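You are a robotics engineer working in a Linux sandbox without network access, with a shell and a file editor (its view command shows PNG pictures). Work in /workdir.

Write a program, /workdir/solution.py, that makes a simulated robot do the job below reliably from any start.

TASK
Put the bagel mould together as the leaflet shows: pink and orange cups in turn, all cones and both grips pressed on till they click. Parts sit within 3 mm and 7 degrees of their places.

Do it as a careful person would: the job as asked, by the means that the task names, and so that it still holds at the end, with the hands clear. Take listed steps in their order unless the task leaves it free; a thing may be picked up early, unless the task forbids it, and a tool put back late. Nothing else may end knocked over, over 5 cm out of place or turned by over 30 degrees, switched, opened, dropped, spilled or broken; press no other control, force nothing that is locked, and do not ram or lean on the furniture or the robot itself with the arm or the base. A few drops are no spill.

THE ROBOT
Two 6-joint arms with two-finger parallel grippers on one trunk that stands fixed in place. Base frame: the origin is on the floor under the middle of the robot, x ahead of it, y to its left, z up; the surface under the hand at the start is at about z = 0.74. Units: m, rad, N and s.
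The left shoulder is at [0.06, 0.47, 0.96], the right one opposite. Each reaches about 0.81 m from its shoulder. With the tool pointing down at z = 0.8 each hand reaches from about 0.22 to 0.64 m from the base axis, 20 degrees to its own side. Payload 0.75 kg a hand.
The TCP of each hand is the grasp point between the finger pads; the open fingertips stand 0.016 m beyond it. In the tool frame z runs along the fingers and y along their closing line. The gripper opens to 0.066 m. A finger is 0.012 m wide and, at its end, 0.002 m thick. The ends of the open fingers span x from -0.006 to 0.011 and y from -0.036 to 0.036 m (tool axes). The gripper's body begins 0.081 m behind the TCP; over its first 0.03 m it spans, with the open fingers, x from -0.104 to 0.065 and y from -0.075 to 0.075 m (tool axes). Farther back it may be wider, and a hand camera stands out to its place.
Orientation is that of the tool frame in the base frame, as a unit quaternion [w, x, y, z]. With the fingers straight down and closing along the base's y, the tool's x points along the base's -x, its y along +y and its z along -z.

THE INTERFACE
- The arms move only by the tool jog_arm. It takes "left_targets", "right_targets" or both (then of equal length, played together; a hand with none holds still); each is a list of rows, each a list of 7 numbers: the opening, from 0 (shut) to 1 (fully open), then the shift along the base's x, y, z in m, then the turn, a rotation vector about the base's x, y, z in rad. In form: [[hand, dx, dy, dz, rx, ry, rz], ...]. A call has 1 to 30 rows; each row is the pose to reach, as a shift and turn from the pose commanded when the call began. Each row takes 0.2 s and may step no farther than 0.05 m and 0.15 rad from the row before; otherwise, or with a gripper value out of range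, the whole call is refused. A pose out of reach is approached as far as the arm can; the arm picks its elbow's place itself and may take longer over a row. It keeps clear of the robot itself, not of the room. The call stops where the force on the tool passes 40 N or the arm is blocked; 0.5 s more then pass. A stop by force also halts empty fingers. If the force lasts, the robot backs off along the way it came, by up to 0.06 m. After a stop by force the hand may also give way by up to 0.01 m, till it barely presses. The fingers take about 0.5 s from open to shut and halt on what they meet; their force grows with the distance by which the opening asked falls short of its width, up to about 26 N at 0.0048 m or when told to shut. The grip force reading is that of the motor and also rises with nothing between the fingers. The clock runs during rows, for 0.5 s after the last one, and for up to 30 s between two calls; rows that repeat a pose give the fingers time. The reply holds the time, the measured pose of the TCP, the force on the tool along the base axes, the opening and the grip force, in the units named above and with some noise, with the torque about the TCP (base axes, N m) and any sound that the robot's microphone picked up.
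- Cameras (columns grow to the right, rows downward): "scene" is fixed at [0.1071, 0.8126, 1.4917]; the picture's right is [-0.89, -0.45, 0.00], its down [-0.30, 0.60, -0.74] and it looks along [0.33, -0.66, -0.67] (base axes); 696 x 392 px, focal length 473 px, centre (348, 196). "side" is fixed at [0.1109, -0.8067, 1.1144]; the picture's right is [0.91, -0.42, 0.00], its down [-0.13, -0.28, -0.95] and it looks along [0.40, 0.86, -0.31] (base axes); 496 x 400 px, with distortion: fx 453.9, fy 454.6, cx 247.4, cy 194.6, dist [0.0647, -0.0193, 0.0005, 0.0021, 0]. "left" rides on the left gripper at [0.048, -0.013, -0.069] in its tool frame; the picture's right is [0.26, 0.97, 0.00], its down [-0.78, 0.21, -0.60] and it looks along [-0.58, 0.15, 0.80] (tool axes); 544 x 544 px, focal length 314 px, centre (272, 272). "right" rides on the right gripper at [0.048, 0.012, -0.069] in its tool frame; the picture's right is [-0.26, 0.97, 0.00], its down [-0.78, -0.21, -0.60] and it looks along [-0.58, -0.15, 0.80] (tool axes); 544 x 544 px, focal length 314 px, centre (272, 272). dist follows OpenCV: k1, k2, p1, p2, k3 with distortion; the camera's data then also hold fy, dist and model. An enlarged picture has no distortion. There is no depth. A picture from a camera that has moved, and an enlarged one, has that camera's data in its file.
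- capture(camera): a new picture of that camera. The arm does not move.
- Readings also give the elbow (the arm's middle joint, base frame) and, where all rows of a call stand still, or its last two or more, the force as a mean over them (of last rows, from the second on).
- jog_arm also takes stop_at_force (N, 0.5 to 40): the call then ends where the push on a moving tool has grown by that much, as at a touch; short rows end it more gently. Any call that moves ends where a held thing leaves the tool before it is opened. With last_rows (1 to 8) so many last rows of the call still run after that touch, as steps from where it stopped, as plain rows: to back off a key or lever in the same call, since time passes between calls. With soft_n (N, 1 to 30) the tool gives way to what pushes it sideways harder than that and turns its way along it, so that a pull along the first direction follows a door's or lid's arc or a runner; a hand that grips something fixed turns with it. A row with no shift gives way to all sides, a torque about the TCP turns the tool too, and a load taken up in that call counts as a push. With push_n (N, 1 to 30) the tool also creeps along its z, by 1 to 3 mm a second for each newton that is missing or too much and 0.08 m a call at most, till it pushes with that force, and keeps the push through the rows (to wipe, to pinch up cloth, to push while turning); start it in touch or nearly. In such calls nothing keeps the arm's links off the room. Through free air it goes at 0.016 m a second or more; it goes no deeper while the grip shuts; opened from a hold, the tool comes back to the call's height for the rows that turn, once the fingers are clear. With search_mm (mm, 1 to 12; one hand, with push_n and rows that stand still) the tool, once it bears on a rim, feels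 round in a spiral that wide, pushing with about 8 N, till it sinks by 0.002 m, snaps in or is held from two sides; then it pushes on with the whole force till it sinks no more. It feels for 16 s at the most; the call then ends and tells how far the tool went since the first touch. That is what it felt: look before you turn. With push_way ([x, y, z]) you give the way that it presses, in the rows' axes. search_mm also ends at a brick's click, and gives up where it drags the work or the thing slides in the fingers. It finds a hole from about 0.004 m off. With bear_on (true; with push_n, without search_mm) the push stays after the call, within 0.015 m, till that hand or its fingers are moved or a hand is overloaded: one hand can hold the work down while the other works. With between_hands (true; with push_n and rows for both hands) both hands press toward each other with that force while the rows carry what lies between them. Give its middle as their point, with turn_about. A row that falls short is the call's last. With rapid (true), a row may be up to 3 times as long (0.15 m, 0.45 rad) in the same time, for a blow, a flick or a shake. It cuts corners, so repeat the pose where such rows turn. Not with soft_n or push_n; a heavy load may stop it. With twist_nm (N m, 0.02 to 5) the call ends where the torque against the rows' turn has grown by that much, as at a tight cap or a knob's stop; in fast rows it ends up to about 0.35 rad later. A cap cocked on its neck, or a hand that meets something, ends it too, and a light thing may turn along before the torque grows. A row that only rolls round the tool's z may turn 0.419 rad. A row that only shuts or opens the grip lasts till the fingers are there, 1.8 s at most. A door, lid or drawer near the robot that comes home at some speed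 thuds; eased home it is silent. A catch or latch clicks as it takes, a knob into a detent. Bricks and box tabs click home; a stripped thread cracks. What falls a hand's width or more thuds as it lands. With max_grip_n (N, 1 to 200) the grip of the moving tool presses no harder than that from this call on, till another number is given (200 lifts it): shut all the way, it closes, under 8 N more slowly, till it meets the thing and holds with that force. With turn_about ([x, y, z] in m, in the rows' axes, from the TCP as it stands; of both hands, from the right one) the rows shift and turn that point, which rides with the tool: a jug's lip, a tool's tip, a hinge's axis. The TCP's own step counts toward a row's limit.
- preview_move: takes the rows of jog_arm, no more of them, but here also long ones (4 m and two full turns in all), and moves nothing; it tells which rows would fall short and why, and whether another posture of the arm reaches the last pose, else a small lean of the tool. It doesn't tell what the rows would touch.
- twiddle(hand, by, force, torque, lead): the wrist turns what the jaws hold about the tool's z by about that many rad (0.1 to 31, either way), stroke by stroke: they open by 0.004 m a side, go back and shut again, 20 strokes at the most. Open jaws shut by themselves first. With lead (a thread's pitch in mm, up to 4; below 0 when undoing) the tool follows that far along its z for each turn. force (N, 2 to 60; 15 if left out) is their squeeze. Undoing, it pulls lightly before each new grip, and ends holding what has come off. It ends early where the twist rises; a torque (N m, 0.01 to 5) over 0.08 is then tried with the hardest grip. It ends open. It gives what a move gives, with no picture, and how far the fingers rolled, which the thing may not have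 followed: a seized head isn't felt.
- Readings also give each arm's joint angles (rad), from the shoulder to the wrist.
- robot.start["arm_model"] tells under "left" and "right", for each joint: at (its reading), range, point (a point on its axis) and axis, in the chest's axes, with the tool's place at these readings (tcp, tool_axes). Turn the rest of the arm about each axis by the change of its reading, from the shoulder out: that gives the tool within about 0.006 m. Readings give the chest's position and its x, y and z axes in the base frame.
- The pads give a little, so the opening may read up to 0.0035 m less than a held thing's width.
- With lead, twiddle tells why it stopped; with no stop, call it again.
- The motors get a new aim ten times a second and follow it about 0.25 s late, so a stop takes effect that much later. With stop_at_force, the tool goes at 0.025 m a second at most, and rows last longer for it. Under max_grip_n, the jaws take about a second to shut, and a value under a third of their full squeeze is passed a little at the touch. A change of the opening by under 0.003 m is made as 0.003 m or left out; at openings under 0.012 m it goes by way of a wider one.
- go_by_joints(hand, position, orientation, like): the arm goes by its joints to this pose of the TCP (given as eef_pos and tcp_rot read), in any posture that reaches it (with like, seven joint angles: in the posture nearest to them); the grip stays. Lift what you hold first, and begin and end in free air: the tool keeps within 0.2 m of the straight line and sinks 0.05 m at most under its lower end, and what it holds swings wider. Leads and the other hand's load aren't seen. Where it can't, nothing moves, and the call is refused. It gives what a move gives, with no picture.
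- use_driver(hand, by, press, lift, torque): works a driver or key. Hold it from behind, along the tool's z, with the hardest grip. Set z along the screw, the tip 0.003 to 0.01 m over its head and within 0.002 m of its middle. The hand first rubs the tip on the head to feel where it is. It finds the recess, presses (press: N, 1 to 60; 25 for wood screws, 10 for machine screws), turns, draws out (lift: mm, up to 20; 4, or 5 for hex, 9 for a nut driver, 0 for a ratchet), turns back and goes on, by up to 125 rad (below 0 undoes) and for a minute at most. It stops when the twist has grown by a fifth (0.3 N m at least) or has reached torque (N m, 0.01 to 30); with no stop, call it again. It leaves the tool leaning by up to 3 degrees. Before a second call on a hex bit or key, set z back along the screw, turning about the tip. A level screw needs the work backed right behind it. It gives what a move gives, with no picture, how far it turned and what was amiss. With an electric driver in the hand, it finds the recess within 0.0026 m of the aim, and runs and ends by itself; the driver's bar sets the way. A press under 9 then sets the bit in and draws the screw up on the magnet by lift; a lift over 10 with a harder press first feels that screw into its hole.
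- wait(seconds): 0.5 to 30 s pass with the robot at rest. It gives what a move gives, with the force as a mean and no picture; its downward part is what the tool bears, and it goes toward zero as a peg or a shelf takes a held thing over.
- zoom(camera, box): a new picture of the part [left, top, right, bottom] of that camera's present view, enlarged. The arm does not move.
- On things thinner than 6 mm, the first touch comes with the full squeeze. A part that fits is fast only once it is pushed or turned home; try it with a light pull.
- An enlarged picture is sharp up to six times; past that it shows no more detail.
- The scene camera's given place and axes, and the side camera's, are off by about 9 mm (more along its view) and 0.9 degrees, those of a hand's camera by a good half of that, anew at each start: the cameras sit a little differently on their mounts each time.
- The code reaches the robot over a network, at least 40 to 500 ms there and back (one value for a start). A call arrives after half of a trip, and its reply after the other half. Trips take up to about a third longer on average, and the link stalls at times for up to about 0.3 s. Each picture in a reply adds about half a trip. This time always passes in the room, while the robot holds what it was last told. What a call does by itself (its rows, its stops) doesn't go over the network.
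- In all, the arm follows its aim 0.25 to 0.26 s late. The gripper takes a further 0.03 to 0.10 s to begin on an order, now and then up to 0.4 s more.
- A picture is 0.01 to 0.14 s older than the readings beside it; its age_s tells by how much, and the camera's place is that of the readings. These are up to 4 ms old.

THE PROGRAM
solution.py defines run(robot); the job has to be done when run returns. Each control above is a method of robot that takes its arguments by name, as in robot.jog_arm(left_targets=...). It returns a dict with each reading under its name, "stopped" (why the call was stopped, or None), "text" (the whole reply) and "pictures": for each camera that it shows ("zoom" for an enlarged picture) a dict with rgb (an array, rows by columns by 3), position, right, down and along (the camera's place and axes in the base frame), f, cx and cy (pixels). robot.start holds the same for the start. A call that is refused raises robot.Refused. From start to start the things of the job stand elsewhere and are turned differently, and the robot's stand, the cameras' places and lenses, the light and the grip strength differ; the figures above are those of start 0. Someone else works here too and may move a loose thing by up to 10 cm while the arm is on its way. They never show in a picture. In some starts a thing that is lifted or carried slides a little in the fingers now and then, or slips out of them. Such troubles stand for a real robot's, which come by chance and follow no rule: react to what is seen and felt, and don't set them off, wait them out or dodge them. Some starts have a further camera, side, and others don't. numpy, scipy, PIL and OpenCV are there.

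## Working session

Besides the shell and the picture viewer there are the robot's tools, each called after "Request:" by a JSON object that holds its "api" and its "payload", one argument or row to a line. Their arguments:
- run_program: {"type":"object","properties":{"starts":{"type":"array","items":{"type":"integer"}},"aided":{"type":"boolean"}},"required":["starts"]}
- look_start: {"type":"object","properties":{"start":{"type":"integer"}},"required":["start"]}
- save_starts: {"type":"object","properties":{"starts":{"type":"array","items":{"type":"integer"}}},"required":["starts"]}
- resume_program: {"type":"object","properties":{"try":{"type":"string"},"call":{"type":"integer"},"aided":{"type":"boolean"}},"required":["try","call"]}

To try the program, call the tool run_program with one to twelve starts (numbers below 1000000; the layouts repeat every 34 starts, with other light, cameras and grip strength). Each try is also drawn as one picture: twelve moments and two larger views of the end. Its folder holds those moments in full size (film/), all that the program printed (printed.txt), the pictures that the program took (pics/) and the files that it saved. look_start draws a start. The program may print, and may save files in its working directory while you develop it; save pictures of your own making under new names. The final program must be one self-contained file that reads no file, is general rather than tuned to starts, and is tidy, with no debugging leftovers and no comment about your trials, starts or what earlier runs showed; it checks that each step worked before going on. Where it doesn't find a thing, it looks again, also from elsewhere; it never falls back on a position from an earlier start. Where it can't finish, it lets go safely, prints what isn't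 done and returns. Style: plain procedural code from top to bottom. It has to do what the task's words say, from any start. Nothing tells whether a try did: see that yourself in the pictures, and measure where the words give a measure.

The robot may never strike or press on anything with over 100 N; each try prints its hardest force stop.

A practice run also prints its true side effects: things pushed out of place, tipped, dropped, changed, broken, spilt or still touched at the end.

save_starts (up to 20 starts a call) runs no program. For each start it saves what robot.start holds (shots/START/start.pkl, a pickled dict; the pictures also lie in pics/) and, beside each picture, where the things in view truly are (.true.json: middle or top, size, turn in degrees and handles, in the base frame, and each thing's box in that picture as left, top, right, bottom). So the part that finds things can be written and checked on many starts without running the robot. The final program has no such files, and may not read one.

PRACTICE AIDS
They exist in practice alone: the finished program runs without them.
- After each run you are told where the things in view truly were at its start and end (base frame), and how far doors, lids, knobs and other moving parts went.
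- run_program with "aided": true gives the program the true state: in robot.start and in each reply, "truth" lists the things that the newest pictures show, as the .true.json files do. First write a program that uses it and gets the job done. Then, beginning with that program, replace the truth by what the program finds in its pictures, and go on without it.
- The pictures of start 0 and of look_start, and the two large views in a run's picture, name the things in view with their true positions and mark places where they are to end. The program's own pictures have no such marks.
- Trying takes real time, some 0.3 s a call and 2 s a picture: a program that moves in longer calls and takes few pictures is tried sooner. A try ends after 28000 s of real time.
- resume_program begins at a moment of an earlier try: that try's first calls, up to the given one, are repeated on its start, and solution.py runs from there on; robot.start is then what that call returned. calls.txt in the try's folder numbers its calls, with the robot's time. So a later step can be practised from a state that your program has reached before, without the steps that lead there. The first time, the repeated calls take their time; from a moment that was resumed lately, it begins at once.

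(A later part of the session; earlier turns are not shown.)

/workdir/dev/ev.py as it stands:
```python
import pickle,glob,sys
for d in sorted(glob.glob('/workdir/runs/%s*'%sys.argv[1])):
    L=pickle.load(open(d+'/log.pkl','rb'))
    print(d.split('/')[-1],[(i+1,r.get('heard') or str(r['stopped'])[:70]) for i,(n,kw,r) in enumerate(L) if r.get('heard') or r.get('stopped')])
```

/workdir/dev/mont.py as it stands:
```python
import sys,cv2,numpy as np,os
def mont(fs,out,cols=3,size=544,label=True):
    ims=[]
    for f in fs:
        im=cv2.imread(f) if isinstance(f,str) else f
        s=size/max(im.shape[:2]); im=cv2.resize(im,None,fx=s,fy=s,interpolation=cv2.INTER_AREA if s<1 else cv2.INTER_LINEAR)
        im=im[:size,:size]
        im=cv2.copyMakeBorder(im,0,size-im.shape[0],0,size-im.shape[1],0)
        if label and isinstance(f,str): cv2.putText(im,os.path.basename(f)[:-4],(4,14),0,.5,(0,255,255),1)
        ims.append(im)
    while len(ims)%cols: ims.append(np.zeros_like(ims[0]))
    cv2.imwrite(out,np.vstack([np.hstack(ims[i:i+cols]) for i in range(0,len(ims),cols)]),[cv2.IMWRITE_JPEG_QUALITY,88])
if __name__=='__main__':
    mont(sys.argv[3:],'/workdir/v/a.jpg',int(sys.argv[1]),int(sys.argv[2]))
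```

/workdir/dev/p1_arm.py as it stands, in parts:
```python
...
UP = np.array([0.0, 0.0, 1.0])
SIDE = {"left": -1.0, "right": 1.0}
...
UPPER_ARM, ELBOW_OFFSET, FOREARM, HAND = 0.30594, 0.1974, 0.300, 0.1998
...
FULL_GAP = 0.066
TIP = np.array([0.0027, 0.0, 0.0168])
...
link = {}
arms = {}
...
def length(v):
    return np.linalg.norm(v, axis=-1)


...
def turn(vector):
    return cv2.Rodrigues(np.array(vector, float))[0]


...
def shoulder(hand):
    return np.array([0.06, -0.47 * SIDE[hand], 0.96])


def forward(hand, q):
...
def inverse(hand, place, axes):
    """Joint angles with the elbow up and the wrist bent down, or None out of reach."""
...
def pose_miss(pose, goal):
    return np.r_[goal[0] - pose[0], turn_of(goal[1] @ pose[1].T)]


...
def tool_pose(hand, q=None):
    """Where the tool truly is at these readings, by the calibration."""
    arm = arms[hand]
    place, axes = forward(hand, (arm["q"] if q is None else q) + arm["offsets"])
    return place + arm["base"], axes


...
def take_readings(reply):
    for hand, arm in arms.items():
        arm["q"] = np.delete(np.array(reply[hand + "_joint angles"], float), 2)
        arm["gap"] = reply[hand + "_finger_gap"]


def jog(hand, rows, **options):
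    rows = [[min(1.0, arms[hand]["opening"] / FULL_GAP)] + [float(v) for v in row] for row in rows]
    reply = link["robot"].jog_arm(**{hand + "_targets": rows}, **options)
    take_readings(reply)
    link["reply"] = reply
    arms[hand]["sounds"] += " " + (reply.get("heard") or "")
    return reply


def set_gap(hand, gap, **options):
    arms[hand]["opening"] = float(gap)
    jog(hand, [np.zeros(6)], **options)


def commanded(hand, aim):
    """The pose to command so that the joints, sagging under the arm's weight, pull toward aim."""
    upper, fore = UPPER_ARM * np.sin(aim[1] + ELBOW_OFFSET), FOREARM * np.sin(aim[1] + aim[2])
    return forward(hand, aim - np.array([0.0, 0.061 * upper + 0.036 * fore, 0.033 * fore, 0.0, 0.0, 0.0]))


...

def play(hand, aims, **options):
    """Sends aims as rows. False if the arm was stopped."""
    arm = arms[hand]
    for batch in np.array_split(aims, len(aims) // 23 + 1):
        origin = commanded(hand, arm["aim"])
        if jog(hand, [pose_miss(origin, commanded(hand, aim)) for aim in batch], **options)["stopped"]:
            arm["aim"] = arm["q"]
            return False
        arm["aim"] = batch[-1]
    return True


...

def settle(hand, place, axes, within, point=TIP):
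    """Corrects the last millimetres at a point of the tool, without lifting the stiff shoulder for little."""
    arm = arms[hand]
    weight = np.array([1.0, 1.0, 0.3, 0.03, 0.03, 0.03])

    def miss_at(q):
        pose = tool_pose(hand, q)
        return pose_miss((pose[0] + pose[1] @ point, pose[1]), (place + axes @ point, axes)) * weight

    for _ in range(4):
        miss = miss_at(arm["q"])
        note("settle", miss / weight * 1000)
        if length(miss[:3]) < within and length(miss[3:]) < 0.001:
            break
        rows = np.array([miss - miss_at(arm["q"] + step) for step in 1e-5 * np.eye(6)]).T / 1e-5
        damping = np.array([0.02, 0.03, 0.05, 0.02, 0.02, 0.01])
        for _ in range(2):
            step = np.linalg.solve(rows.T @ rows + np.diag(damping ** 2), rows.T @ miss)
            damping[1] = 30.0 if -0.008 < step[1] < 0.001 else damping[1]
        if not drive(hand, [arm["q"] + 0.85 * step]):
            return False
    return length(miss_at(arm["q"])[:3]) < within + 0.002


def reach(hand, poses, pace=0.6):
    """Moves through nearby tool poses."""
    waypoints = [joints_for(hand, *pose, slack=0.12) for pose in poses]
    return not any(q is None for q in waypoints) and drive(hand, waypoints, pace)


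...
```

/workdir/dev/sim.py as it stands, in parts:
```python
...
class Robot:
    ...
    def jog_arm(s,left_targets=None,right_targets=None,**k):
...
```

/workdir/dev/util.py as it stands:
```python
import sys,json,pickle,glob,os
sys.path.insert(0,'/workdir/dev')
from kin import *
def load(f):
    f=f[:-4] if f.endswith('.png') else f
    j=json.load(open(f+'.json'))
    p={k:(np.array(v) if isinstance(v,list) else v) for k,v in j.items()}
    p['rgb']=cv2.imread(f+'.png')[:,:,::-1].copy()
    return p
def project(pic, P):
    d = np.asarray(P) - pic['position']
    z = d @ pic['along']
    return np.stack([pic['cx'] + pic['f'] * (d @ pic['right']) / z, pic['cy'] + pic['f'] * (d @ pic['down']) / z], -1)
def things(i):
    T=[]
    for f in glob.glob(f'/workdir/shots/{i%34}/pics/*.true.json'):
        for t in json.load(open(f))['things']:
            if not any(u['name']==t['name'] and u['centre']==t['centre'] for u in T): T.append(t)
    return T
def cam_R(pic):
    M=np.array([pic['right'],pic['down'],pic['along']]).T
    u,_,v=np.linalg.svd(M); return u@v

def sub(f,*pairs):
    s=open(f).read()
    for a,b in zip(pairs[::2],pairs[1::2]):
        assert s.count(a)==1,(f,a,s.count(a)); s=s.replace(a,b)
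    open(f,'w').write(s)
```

```bash
cd /workdir/dev; cat > t1.py <<'EOF'
exec(open('/workdir/dev/lab.py').read())
import re
for run in ('010_start12','010_start30'):
    L=pickle.load(open(f'/workdir/runs/{run}/log.pkl','rb')); st=pickle.load(open(f'/workdir/runs/{run}/start.pkl','rb'))
    P={h:forward(h,np.delete(st[h+'_joint angles'],2)) for h in SIDE}
    shown=0
    for i,(n,kw,r) in enumerate(L):
        if n!='jog_arm': continue
        h='left' if 'left_targets' in kw else 'right'; row=np.array(kw[h+'_targets'][-1]); q=np.delete(r[h+'_joint angles'],2)
        P[h]=(P[h][0]+row[1:4],turn(row[4:])@P[h][1]); m=pose_miss(forward(h,q),P[h])
        short='reach' in r['text'] or 'short' in r['text']
        if short: 
            shown=4
            print(run,i,[l for l in r['text'].split('\n') if 'reach' in l or 'short' in l][0][:420])
        if shown>0: print('   ',i,h,np.round(m*1000),r['stopped']); shown-=1
        if r['stopped']: P[h]=forward(h,q)
    print(list(r.keys()))
EOF
python3 t1.py | cut -c1-520 | head -50
```

```text
010_start12 189 right hand out of reach, approached as far as the arm can: row 1 (row 1: the arm would meet the robot's body; short by 0.011 m and 0.0 rad)
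    189 right [  2.   9. -52.   8.   1. -12.] None
    190 right [  2.   9. -52.   8.   1. -12.] None
    191 right [  2.   8. -51.   9.   1. -12.] None
    192 right [  2.  12. -29.  46.  -6. -11.] None
['stopped', 'text', 'time_s', 'left_eef_pos', 'left_tcp_rot', 'left_force', 'left_wrist_torque', 'left_finger_gap', 'left_grasp_force', 'left_joint angles', 'left_elbow', 'right_eef_pos', 'right_tcp_rot', 'right_force', 'right_wrist_torque', 'right_finger_gap', 'right_grasp_force', 'right_joint angles', 'right_elbow', "right joints allow a turn about the tool's z of", 'chest position', 'chest axes', 'pictures', 'real']
010_start30 179 right hand out of reach, approached as far as the arm can: row 11 (row 11: the arm would meet the robot's body; short by 0.008 m and 0.052 rad)
    179 right [ -44.   38.  -40. -129.   14.  417.] None
010_start30 181 right hand out of reach, approached as far as the arm can: row 1 (row 1: the arm would meet the robot's body; short by 0.012 m and 0.07 rad)
    181 right [ -90.   65.  -98. -269.   54.  821.] None
010_start30 182 right hand out of reach, approached as far as the arm can: row 1 (row 1: the arm would meet the robot's body; short by 0.02 m and 0.105 rad)
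    182 right [-131.   86. -142. -383.  159. 1125.] None
010_start30 183 right hand out of reach, approached as far as the arm can: row 1 (row 1: the arm would meet the robot's body; short by 0.021 m and 0.105 rad)
    183 right [-171.  108. -184. -494.  265. 1423.] None
010_start30 184 right hand out of reach, approached as far as the arm can: row 1 (row 1: the arm would meet the robot's body; short by 0.021 m and 0.105 rad)
    184 right [-211.  130. -227. -606.  375. 1721.] None
010_start30 185 right hand out of reach, approached as far as the arm can: row 1 (row 1: the arm would meet the robot's body; short by 0.021 m and 0.105 rad)
    185 right [-251.  151. -270. -718.  490. 2017.] None
    186 right [-247.  155. -255. -725.  433. 2000.] None
010_start30 187 right hand out of reach, approached as far as the arm can: row 4 (row 4: the arm would meet the robot's body; short by 0.015 m and 0.07 rad)
    187 right [-272.  162. -304. -897.  491. 2137.] None
010_start30 189 right hand out of reach, approached as far as the arm can: row 1 (row 1: the arm would meet the robot's body; short by 0.021 m and 0.052 rad)
    189 right [-296.  171. -367. -977.  520. 2296.] None
010_start30 190 right hand out of reach, approached as far as the arm can: row 1 (row 1: the arm would meet the robot's body; short by 0.026 m and 0.087 rad)
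    190 right [-317.  176. -413. -977.  594. 2449.] None
010_start30 191 right hand out of reach, approached as far as the arm can: row 1 (row 1: the arm would meet the robot's body; short by 0.025 m and 0.087 rad)
    191 right [-337.  182. -458. -970.  672. 2595.] None
010_start30 192 right hand out of reach, approached as far as the arm can: row 1 (row 1: the arm would meet the robot's body; short by 0.025 m and 0.07 rad)
    192 right [-356.  189. -504. -956.  752. 2740.] None
010_start30 193 right hand out of reach, approached as far as the arm can: row 1 (row 1: the arm would meet the robot's body; short by 0.025 m and 0.07 rad)
    193 right [ -376.   195.  -549.   936.  -827. -2879.] None
    194 right [-373.  200. -537. -977.  763. 2876.] None
010_start30 195 right hand out of reach, approached as far as the arm can: row 3 (row 3: the arm would meet the robot's body; short by 0.03 m and 0.07 rad)
    195 right [ -385.   199.  -586.   987.  -802. -2789.] None
010_start30 197 right hand out of reach, approached as far as the arm can: row 1 (row 1: the arm would meet the robot's body; short by 0.021 m and 0.017 rad)
    197 right [ -396.   198.  -648.   957.  -796. -2726.] None
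010_start30 198 right hand out of reach, approached as far as the arm can: row 1 (row 1: the arm would meet the robot's body; short by 0.022 m and 0.035 rad)
    198 right [ -403.   199.  -692.   851.  -801. -2698.] None
010_start30 199 right hand out of reach, approached as far as the arm can: row 1 (row 1: the arm would meet the robot's body; short by 0.024 m and 0.052 rad)
    199 right [ -413.   197.  -739.   742.  -812. -2657.] None
010_start30 200 right hand out of reach, approached as far as the arm can: row 1 (row 1: the arm would meet the robot's body; short by 0.024 m and 0.052 rad)
    200 right [ -422.   196.  -784.   635.  -823. -2612.] None
010_start30 201 right hand out of reach, approached as far as the arm can: row 1 (row 1: the arm would meet the robot's body; short by 0.023 m and 0.052 rad)
    201 right [ -431.   195.  -830.   533.  -825. -2565.] None
    202 right [ -428.   200.  -816.   573.  -790. -2587.] None
010_start30 203 right hand out of reach, approached as far as the arm can: row 3 (row 3: the arm would meet the robot's body; short by 0.03 m and 0.035 rad)
    203 right [ -435.   196.  -864.   548.  -845. -2531.] None
010_start30 205 right hand out of reach, approached as far as the arm can: row 1 (row 1: the arm would meet the robot's body; short by 0.02 m and 0.0 rad)
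    205 right [ -440.   191.  -926.   524.  -840. -2511.] None
010_start30 206 right hand out of reach, approached as far as the arm can: row 1 (row 1: the arm would meet the robot's body; short by 0.021 m and 0.035 rad)
```

```bash
cd /workdir/dev; python3 ev.py 010 | cut -c1-900; cat > t2.py <<'EOF'
exec(open('/workdir/dev/lab.py').read())
def sag(q):
    upper, fore = UPPER_ARM * np.sin(q[1] + ELBOW_OFFSET), FOREARM * np.sin(q[1] + q[2]); return np.array([0.0, 0.061 * upper + 0.036 * fore, 0.033 * fore, 0.0, 0.0, 0.0])
for run in sys.argv[1:]:
    L=pickle.load(open(f'/workdir/runs/{run}/log.pkl','rb')); st=pickle.load(open(f'/workdir/runs/{run}/start.pkl','rb'))
    P={h:commanded(h,np.delete(st[h+'_joint angles'],2)) for h in SIDE}; acc={h:[] for h in SIDE}
    def flush(h,why):
        a=np.array(acc[h]); acc[h]=[]
        if len(a)>3: print(run,h,why,len(a),'mid',np.round((np.percentile(a,10,0)+np.percentile(a,90,0))/2*1000),'half',np.round((np.percentile(a,90,0)-np.percentile(a,10,0))/2*1000))
    for i,(n,kw,r) in enumerate(L):
        if n!='jog_arm': continue
        h='left' if 'left_targets' in kw else 'right'; row=np.array(kw[h+'_targets'][-1]); q=np.delete(r[h+'_joint angles'],2)
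        P[h]=(P[h][0]+row[1:4],turn(row[4:])@P[h][1])
        if r['stopped'] or 'out of reach' in r['text']: flush(h,i); P[h]=commanded(h,q); continue
        c=inverse(h,*P[h])
        if c is not None: acc[h].append(q-(c+sag(c)))
    for h in SIDE: flush(h,'end')
EOF
python3 t2.py 010_start6 010_start18 010_start12 010_start27 010_start30
```

```text
010_start12 [(174, 'snap'), (191, 'thud'), (235, 'snap'), (276, 'snap'), (314, 'snap')]
010_start18 [(52, 'stopped in row 1 (left hand): the held thing left the tool; the comman'), (73, 'stopped in row 1 (left hand): the held thing left the tool; the comman'), (88, 'stopped in row 1 (right hand): the held thing left the tool; the comma'), (107, 'stopped in row 1 (left hand): the held thing left the tool; the comman'), (131, 'stopped in row 1 (left hand): the held thing left the tool; the comman'), (132, 'stopped in row 2 (left hand): the held thing left the tool; the comman'), (153, 'stopped in row 1 (left hand): the held thing left the tool; the comman'), (217, 'snap'), (262, 'snap'), (291, 'snap')]
010_start27 [(102, 'stopped in row 2 (left hand): the held thing left the tool; the comman'), (169, 'snap'), (221, 'snap'), (273, 'snap'), (301, 'snap'), (349, 'snap')]
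010_start30 [(98, 'stopped in row 1 (left hand): the held thing left the tool; the comman'), (171, 'snap'), (262, 'snap')]
010_start6 [(50, 'stopped in row 1 (left hand): the held thing left the tool; the comman'), (69, 'stopped in row 1 (left hand): the held thing left the tool; the comman'), (87, 'stopped in row 1 (left hand): the held thing left the tool; the comman'), (104, 'stopped in row 1 (right hand): the held thing left the tool; the comma'), (113, 'stopped in row 1 (right hand): the held thing left the tool; the comma'), (164, 'snap'), (218, 'snap'), (277, 'snap'), (320, 'snap')]
010_start6 left 49 16 mid [ 0.  5.  1. -1. -6. -0.] half [ 4. 24. 12.  7. 11. 10.]
010_start6 left 68 13 mid [-2. -4. 14.  9. -9. -8.] half [ 2. 24. 11.  2.  8.  4.]
010_start6 left 86 11 mid [ -2.  -1.  16.   6. -11.  -2.] half [ 2. 26. 10.  8.  7.  8.]
010_start6 right 103 23 mid [ -5.   7. -17.   7.   3.  -4.] half [10. 25. 29. 16. 11. 16.]
010_start6 right 112 7 mid [-0. -6. 11.  3. -4. -1.] half [ 0. 16.  6.  3.  4.  4.]
010_start6 left end 28 mid [ -4.  18.   6.  -5. -25.  -7.] half [ 3. 21. 12.  6. 11.  8.]
010_start6 right end 150 mid [-1. -0. 11.  0. -9.  0.] half [ 3. 26. 13.  9. 11.  8.]
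010_start18 left 51 18 mid [-1.  4.  3. -1. -4. -1.] half [ 3. 21. 11. 11.  9. 15.]
010_start18 left 72 14 mid [  2.  -3.  15. -15.  -8.  10.] half [ 4. 25. 15. 13.  8. 16.]
010_start18 right 87 21 mid [-1.  5. -1.  6. -4.  0.] half [ 6. 23. 17. 17. 10. 14.]
010_start18 left 106 9 mid [ -7.  12.  16.   1. -19. -17.] half [ 7. 12. 14. 18. 19. 20.]
010_start18 left 130 18 mid [ 3.  5.  4.  4. -1. -1.] half [ 2. 20.  9.  4.  6.  3.]
010_start18 left 152 15 mid [ 1.  1.  5. -1. -1. -2.] half [ 2. 18.  8.  6.  5.  5.]
010_start18 left end 64 mid [-0. -6. 13. -2. -8. -1.] half [ 4. 23. 13.  7. 11. 10.]
010_start18 right end 104 mid [ -2.   9.  -4.  -5. -11.  11.] half [ 6. 26. 18. 20. 24. 23.]
010_start12 right 189 58 mid [ 0.  5. -1.  1. -2. -0.] half [ 5. 22. 11. 10.  7. 13.]
010_start12 left end 136 mid [ 1.  2.  1. -3. -6.  5.] half [ 3. 25. 11.  6. 12.  9.]
010_start12 right end 56 mid [  4.   8.  11.  -2. -25. -15.] half [ 6. 22. 14. 11. 14. 16.]
010_start27 left 101 36 mid [ -0.   1.   9.  -4. -12.   1.] half [ 5. 27. 17. 10. 16. 14.]
010_start27 left end 76 mid [  1. -10.  13.   4. -16.  -0.] half [ 3. 26. 13. 12. 10. 14.]
010_start27 right end 170 mid [ -3.   6.   1.   4. -17.  -7.] half [ 6. 25. 16. 17. 21. 19.]
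010_start30 left 97 54 mid [-2.  5. -2.  1. -2. -2.] half [ 4. 23.  9.  9. 10. 10.]
010_start30 right 179 32 mid [ 2.  8.  5. -8. -6. 10.] half [ 5. 22. 11. 10.  8. 17.]
010_start30 left end 80 mid [ 2. -3.  7. -1. -5.  5.] half [ 3. 24.  9.  8.  8. 10.]
010_start30 right end 55 mid [ -9.  -5.  23.   3. -24. -21.] half [ 8. 28. 15. 16.  9. 17.]
```

```bash
cd /workdir/dev; mkdir -p bak && cp p*.py sim.py bak/ && cat > e1.py <<'EOF'
from util import sub
sub('p1_arm.py',
'''def jog(hand, rows, **options):
    rows = [[min(1.0, arms[hand]["opening"] / FULL_GAP)] + [float(v) for v in row] for row in rows]
    reply = link["robot"].jog_arm(**{hand + "_targets": rows}, **options)
    take_readings(reply)
    link["reply"] = reply
    arms[hand]["sounds"] += " " + (reply.get("heard") or "")
    return reply


def set_gap(hand, gap, **options):
    arms[hand]["opening"] = float(gap)
    jog(hand, [np.zeros(6)], **options)
''','''def jog(hand, rows, **options):
    """Sends rows with the present opening. False if they were refused, stopped or out of reach."""
    arm, robot = arms[hand], link["robot"]
    rows = [[min(1.0, arm["opening"] / FULL_GAP)] + [float(v) for v in row] for row in rows]
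    try:
        reply = robot.jog_arm(**{hand + "_targets": rows}, **options)
    except robot.Refused:
        return False
    take_readings(reply)
    arm["sounds"] += " " + (reply.get("heard") or "")
    return not reply["stopped"] and "out of reach" not in reply["text"]


def set_gap(hand, gap, newtons=200):
    """Opens or shuts the fingers, and gives them time to get there."""
    arms[hand]["opening"] = float(gap)
    jog(hand, [np.zeros(6)], max_grip_n=newtons)
    jog(hand, [np.zeros(6)])
''',
'def play(hand, aims, **options):','def play(hand, aims):',
'''        if jog(hand, [pose_miss(origin, commanded(hand, aim)) for aim in batch], **options)["stopped"]:''',
'''        if not jog(hand, [pose_miss(origin, commanded(hand, aim)) for aim in batch]):''',
'''def settle(hand, place, axes, within, point=TIP):
    """Corrects the last millimetres at a point of the tool, without lifting the stiff shoulder for little."""
    arm = arms[hand]
    weight = np.array([1.0, 1.0, 0.3, 0.03, 0.03, 0.03])

    def miss_at(q):
        pose = tool_pose(hand, q)
        return pose_miss((pose[0] + pose[1] @ point, pose[1]), (place + axes @ point, axes)) * weight
''','''def settle(hand, pose, within, point=TIP, way=UP):
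    """Brings a point of the tool onto the line that runs this way through its goal, sparing the stiff shoulder."""
    arm = arms[hand]
    weight = np.array([1.0, 1.0, 0.2, 0.03, 0.03, 0.03])

    def miss_at(q):
        place, axes = tool_pose(hand, q)
        miss = pose_miss((place + axes @ point, axes), (pose[0] + pose[1] @ point, pose[1]))
        miss[:2] -= way[:2] * miss[2] / way[2]
        return miss * weight
''',
'''    return length(miss_at(arm["q"])[:3]) < within + 0.002
''','''    return length(miss_at(arm["q"])[:3]) < 2.5 * within
''')
EOF
python3 e1.py; grep -n "heard\|sounds" ../runs/010_start27/solution.py | head -3; cat > t3.py <<'EOF'
import pickle,glob,collections
c=collections.Counter()
for d in sorted(glob.glob('/workdir/runs/00[5-9]*')+glob.glob('/workdir/runs/010*')):
    try: L=pickle.load(open(d+'/log.pkl','rb'))
    except Exception as e: continue
    for i,(n,kw,r) in enumerate(L):
        for l in r['text'].split('\n'):
            if 'reach' in l or 'stopped' in l:
                import re; c[re.sub(r'[-\d.]+','#',l)[:230]]+=1
        if 'max_grip_n' in kw: print(d[-12:],i,kw['max_grip_n'],[ (round(x[2]['time_s'],1),x[2].get('left_finger_gap'),x[2].get('right_finger_gap')) for x in L[i-1:i+2] if 'time_s' in x[2]])
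for k,v in c.most_common(12): print(v,k)
EOF
python3 t3.py | tail -22
```

```text
152:    arms[hand]["sounds"] += " " + (reply.get("heard") or "")
1211:    return any(word in arms[hand]["sounds"] for word in ("snap", "click"))
1252:        heard, arm["sounds"] = False, ""
/009_start30 144 200 [(252.4, 0.0655, 0.0421), (253.9, 0.0655, 0.0187), (255.7, 0.0655, 0.0187)]
/009_start30 177 200 [(293.2, 0.0655, 0.0425), (294.2, 0.0655, 0.0187), (296.0, 0.0655, 0.0187)]
/009_start30 193 200 [(313.2, 0.0655, 0.0418), (314.2, 0.0655, 0.0184), (316.1, 0.0655, 0.0184)]
/009_start30 208 200 [(331.6, 0.0655, 0.0414), (332.6, 0.0655, 0.0187), (334.5, 0.0655, 0.0187)]
/009_start30 223 200 [(352.2, 0.0655, 0.0418), (353.3, 0.0655, 0.0187), (354.9, 0.0655, 0.0187)]
s/009_start6 58 12 [(140.3, 0.0659, 0.0659), (143.2, 0.0659, 0.0461), (144.3, 0.0659, 0.0656)]
s/009_start6 69 12 [(155.4, 0.0659, 0.0656), (157.5, 0.0659, 0.0486), (158.3, 0.0659, 0.0659)]
s/009_start6 77 12 [(165.8, 0.0659, 0.0659), (167.8, 0.0659, 0.0486), (168.9, 0.0659, 0.0659)]
s/009_start6 85 12 [(177.2, 0.0659, 0.0659), (178.6, 0.0659, 0.0531), (180.8, 0.0659, 0.0451)]
s/009_start6 100 12 [(197.1, 0.0659, 0.0659), (200.1, 0.0659, 0.0467), (201.2, 0.0659, 0.0659)]
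s/009_start6 111 12 [(213.0, 0.0659, 0.0659), (214.5, 0.0659, 0.0534), (216.4, 0.0659, 0.0458)]
s/009_start6 126 12 [(232.1, 0.0659, 0.0656), (234.8, 0.0659, 0.0477), (235.8, 0.0659, 0.0659)]
s/009_start6 134 200 [(244.2, 0.0659, 0.0422), (245.2, 0.0659, 0.0182), (247.1, 0.0659, 0.0182)]
s/009_start6 188 200 [(308.3, 0.0659, 0.0422), (309.9, 0.0659, 0.0182), (311.7, 0.0659, 0.0182)]
55 right hand out of reach, approached as far as the arm can: row # (row #: the arm would meet the robot's body; short by # m and # rad)
11 stopped in row # (left hand): the held thing left the tool; the commanded pose is now the measured one
8 stopped in row # (right hand): the force on the tool passed its limit at # N (the readings are from after the stop); the commanded pose is now the measured one
3 stopped in row # (right hand): the held thing left the tool; the commanded pose is now the measured one
2 left hand out of reach, approached as far as the arm can: row # (row #: the arm would meet the robot's body; short by # m and # rad)
1 left hand out of reach, approached as far as the arm can: row # (row #: joint # at its end (# is at the shoulder); short by # m and # rad)
1 stopped in row # (left hand): the arm was blocked; the commanded pose is now the measured one
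1 stopped in row # (right hand): the arm was blocked; the commanded pose is now the measured one
```

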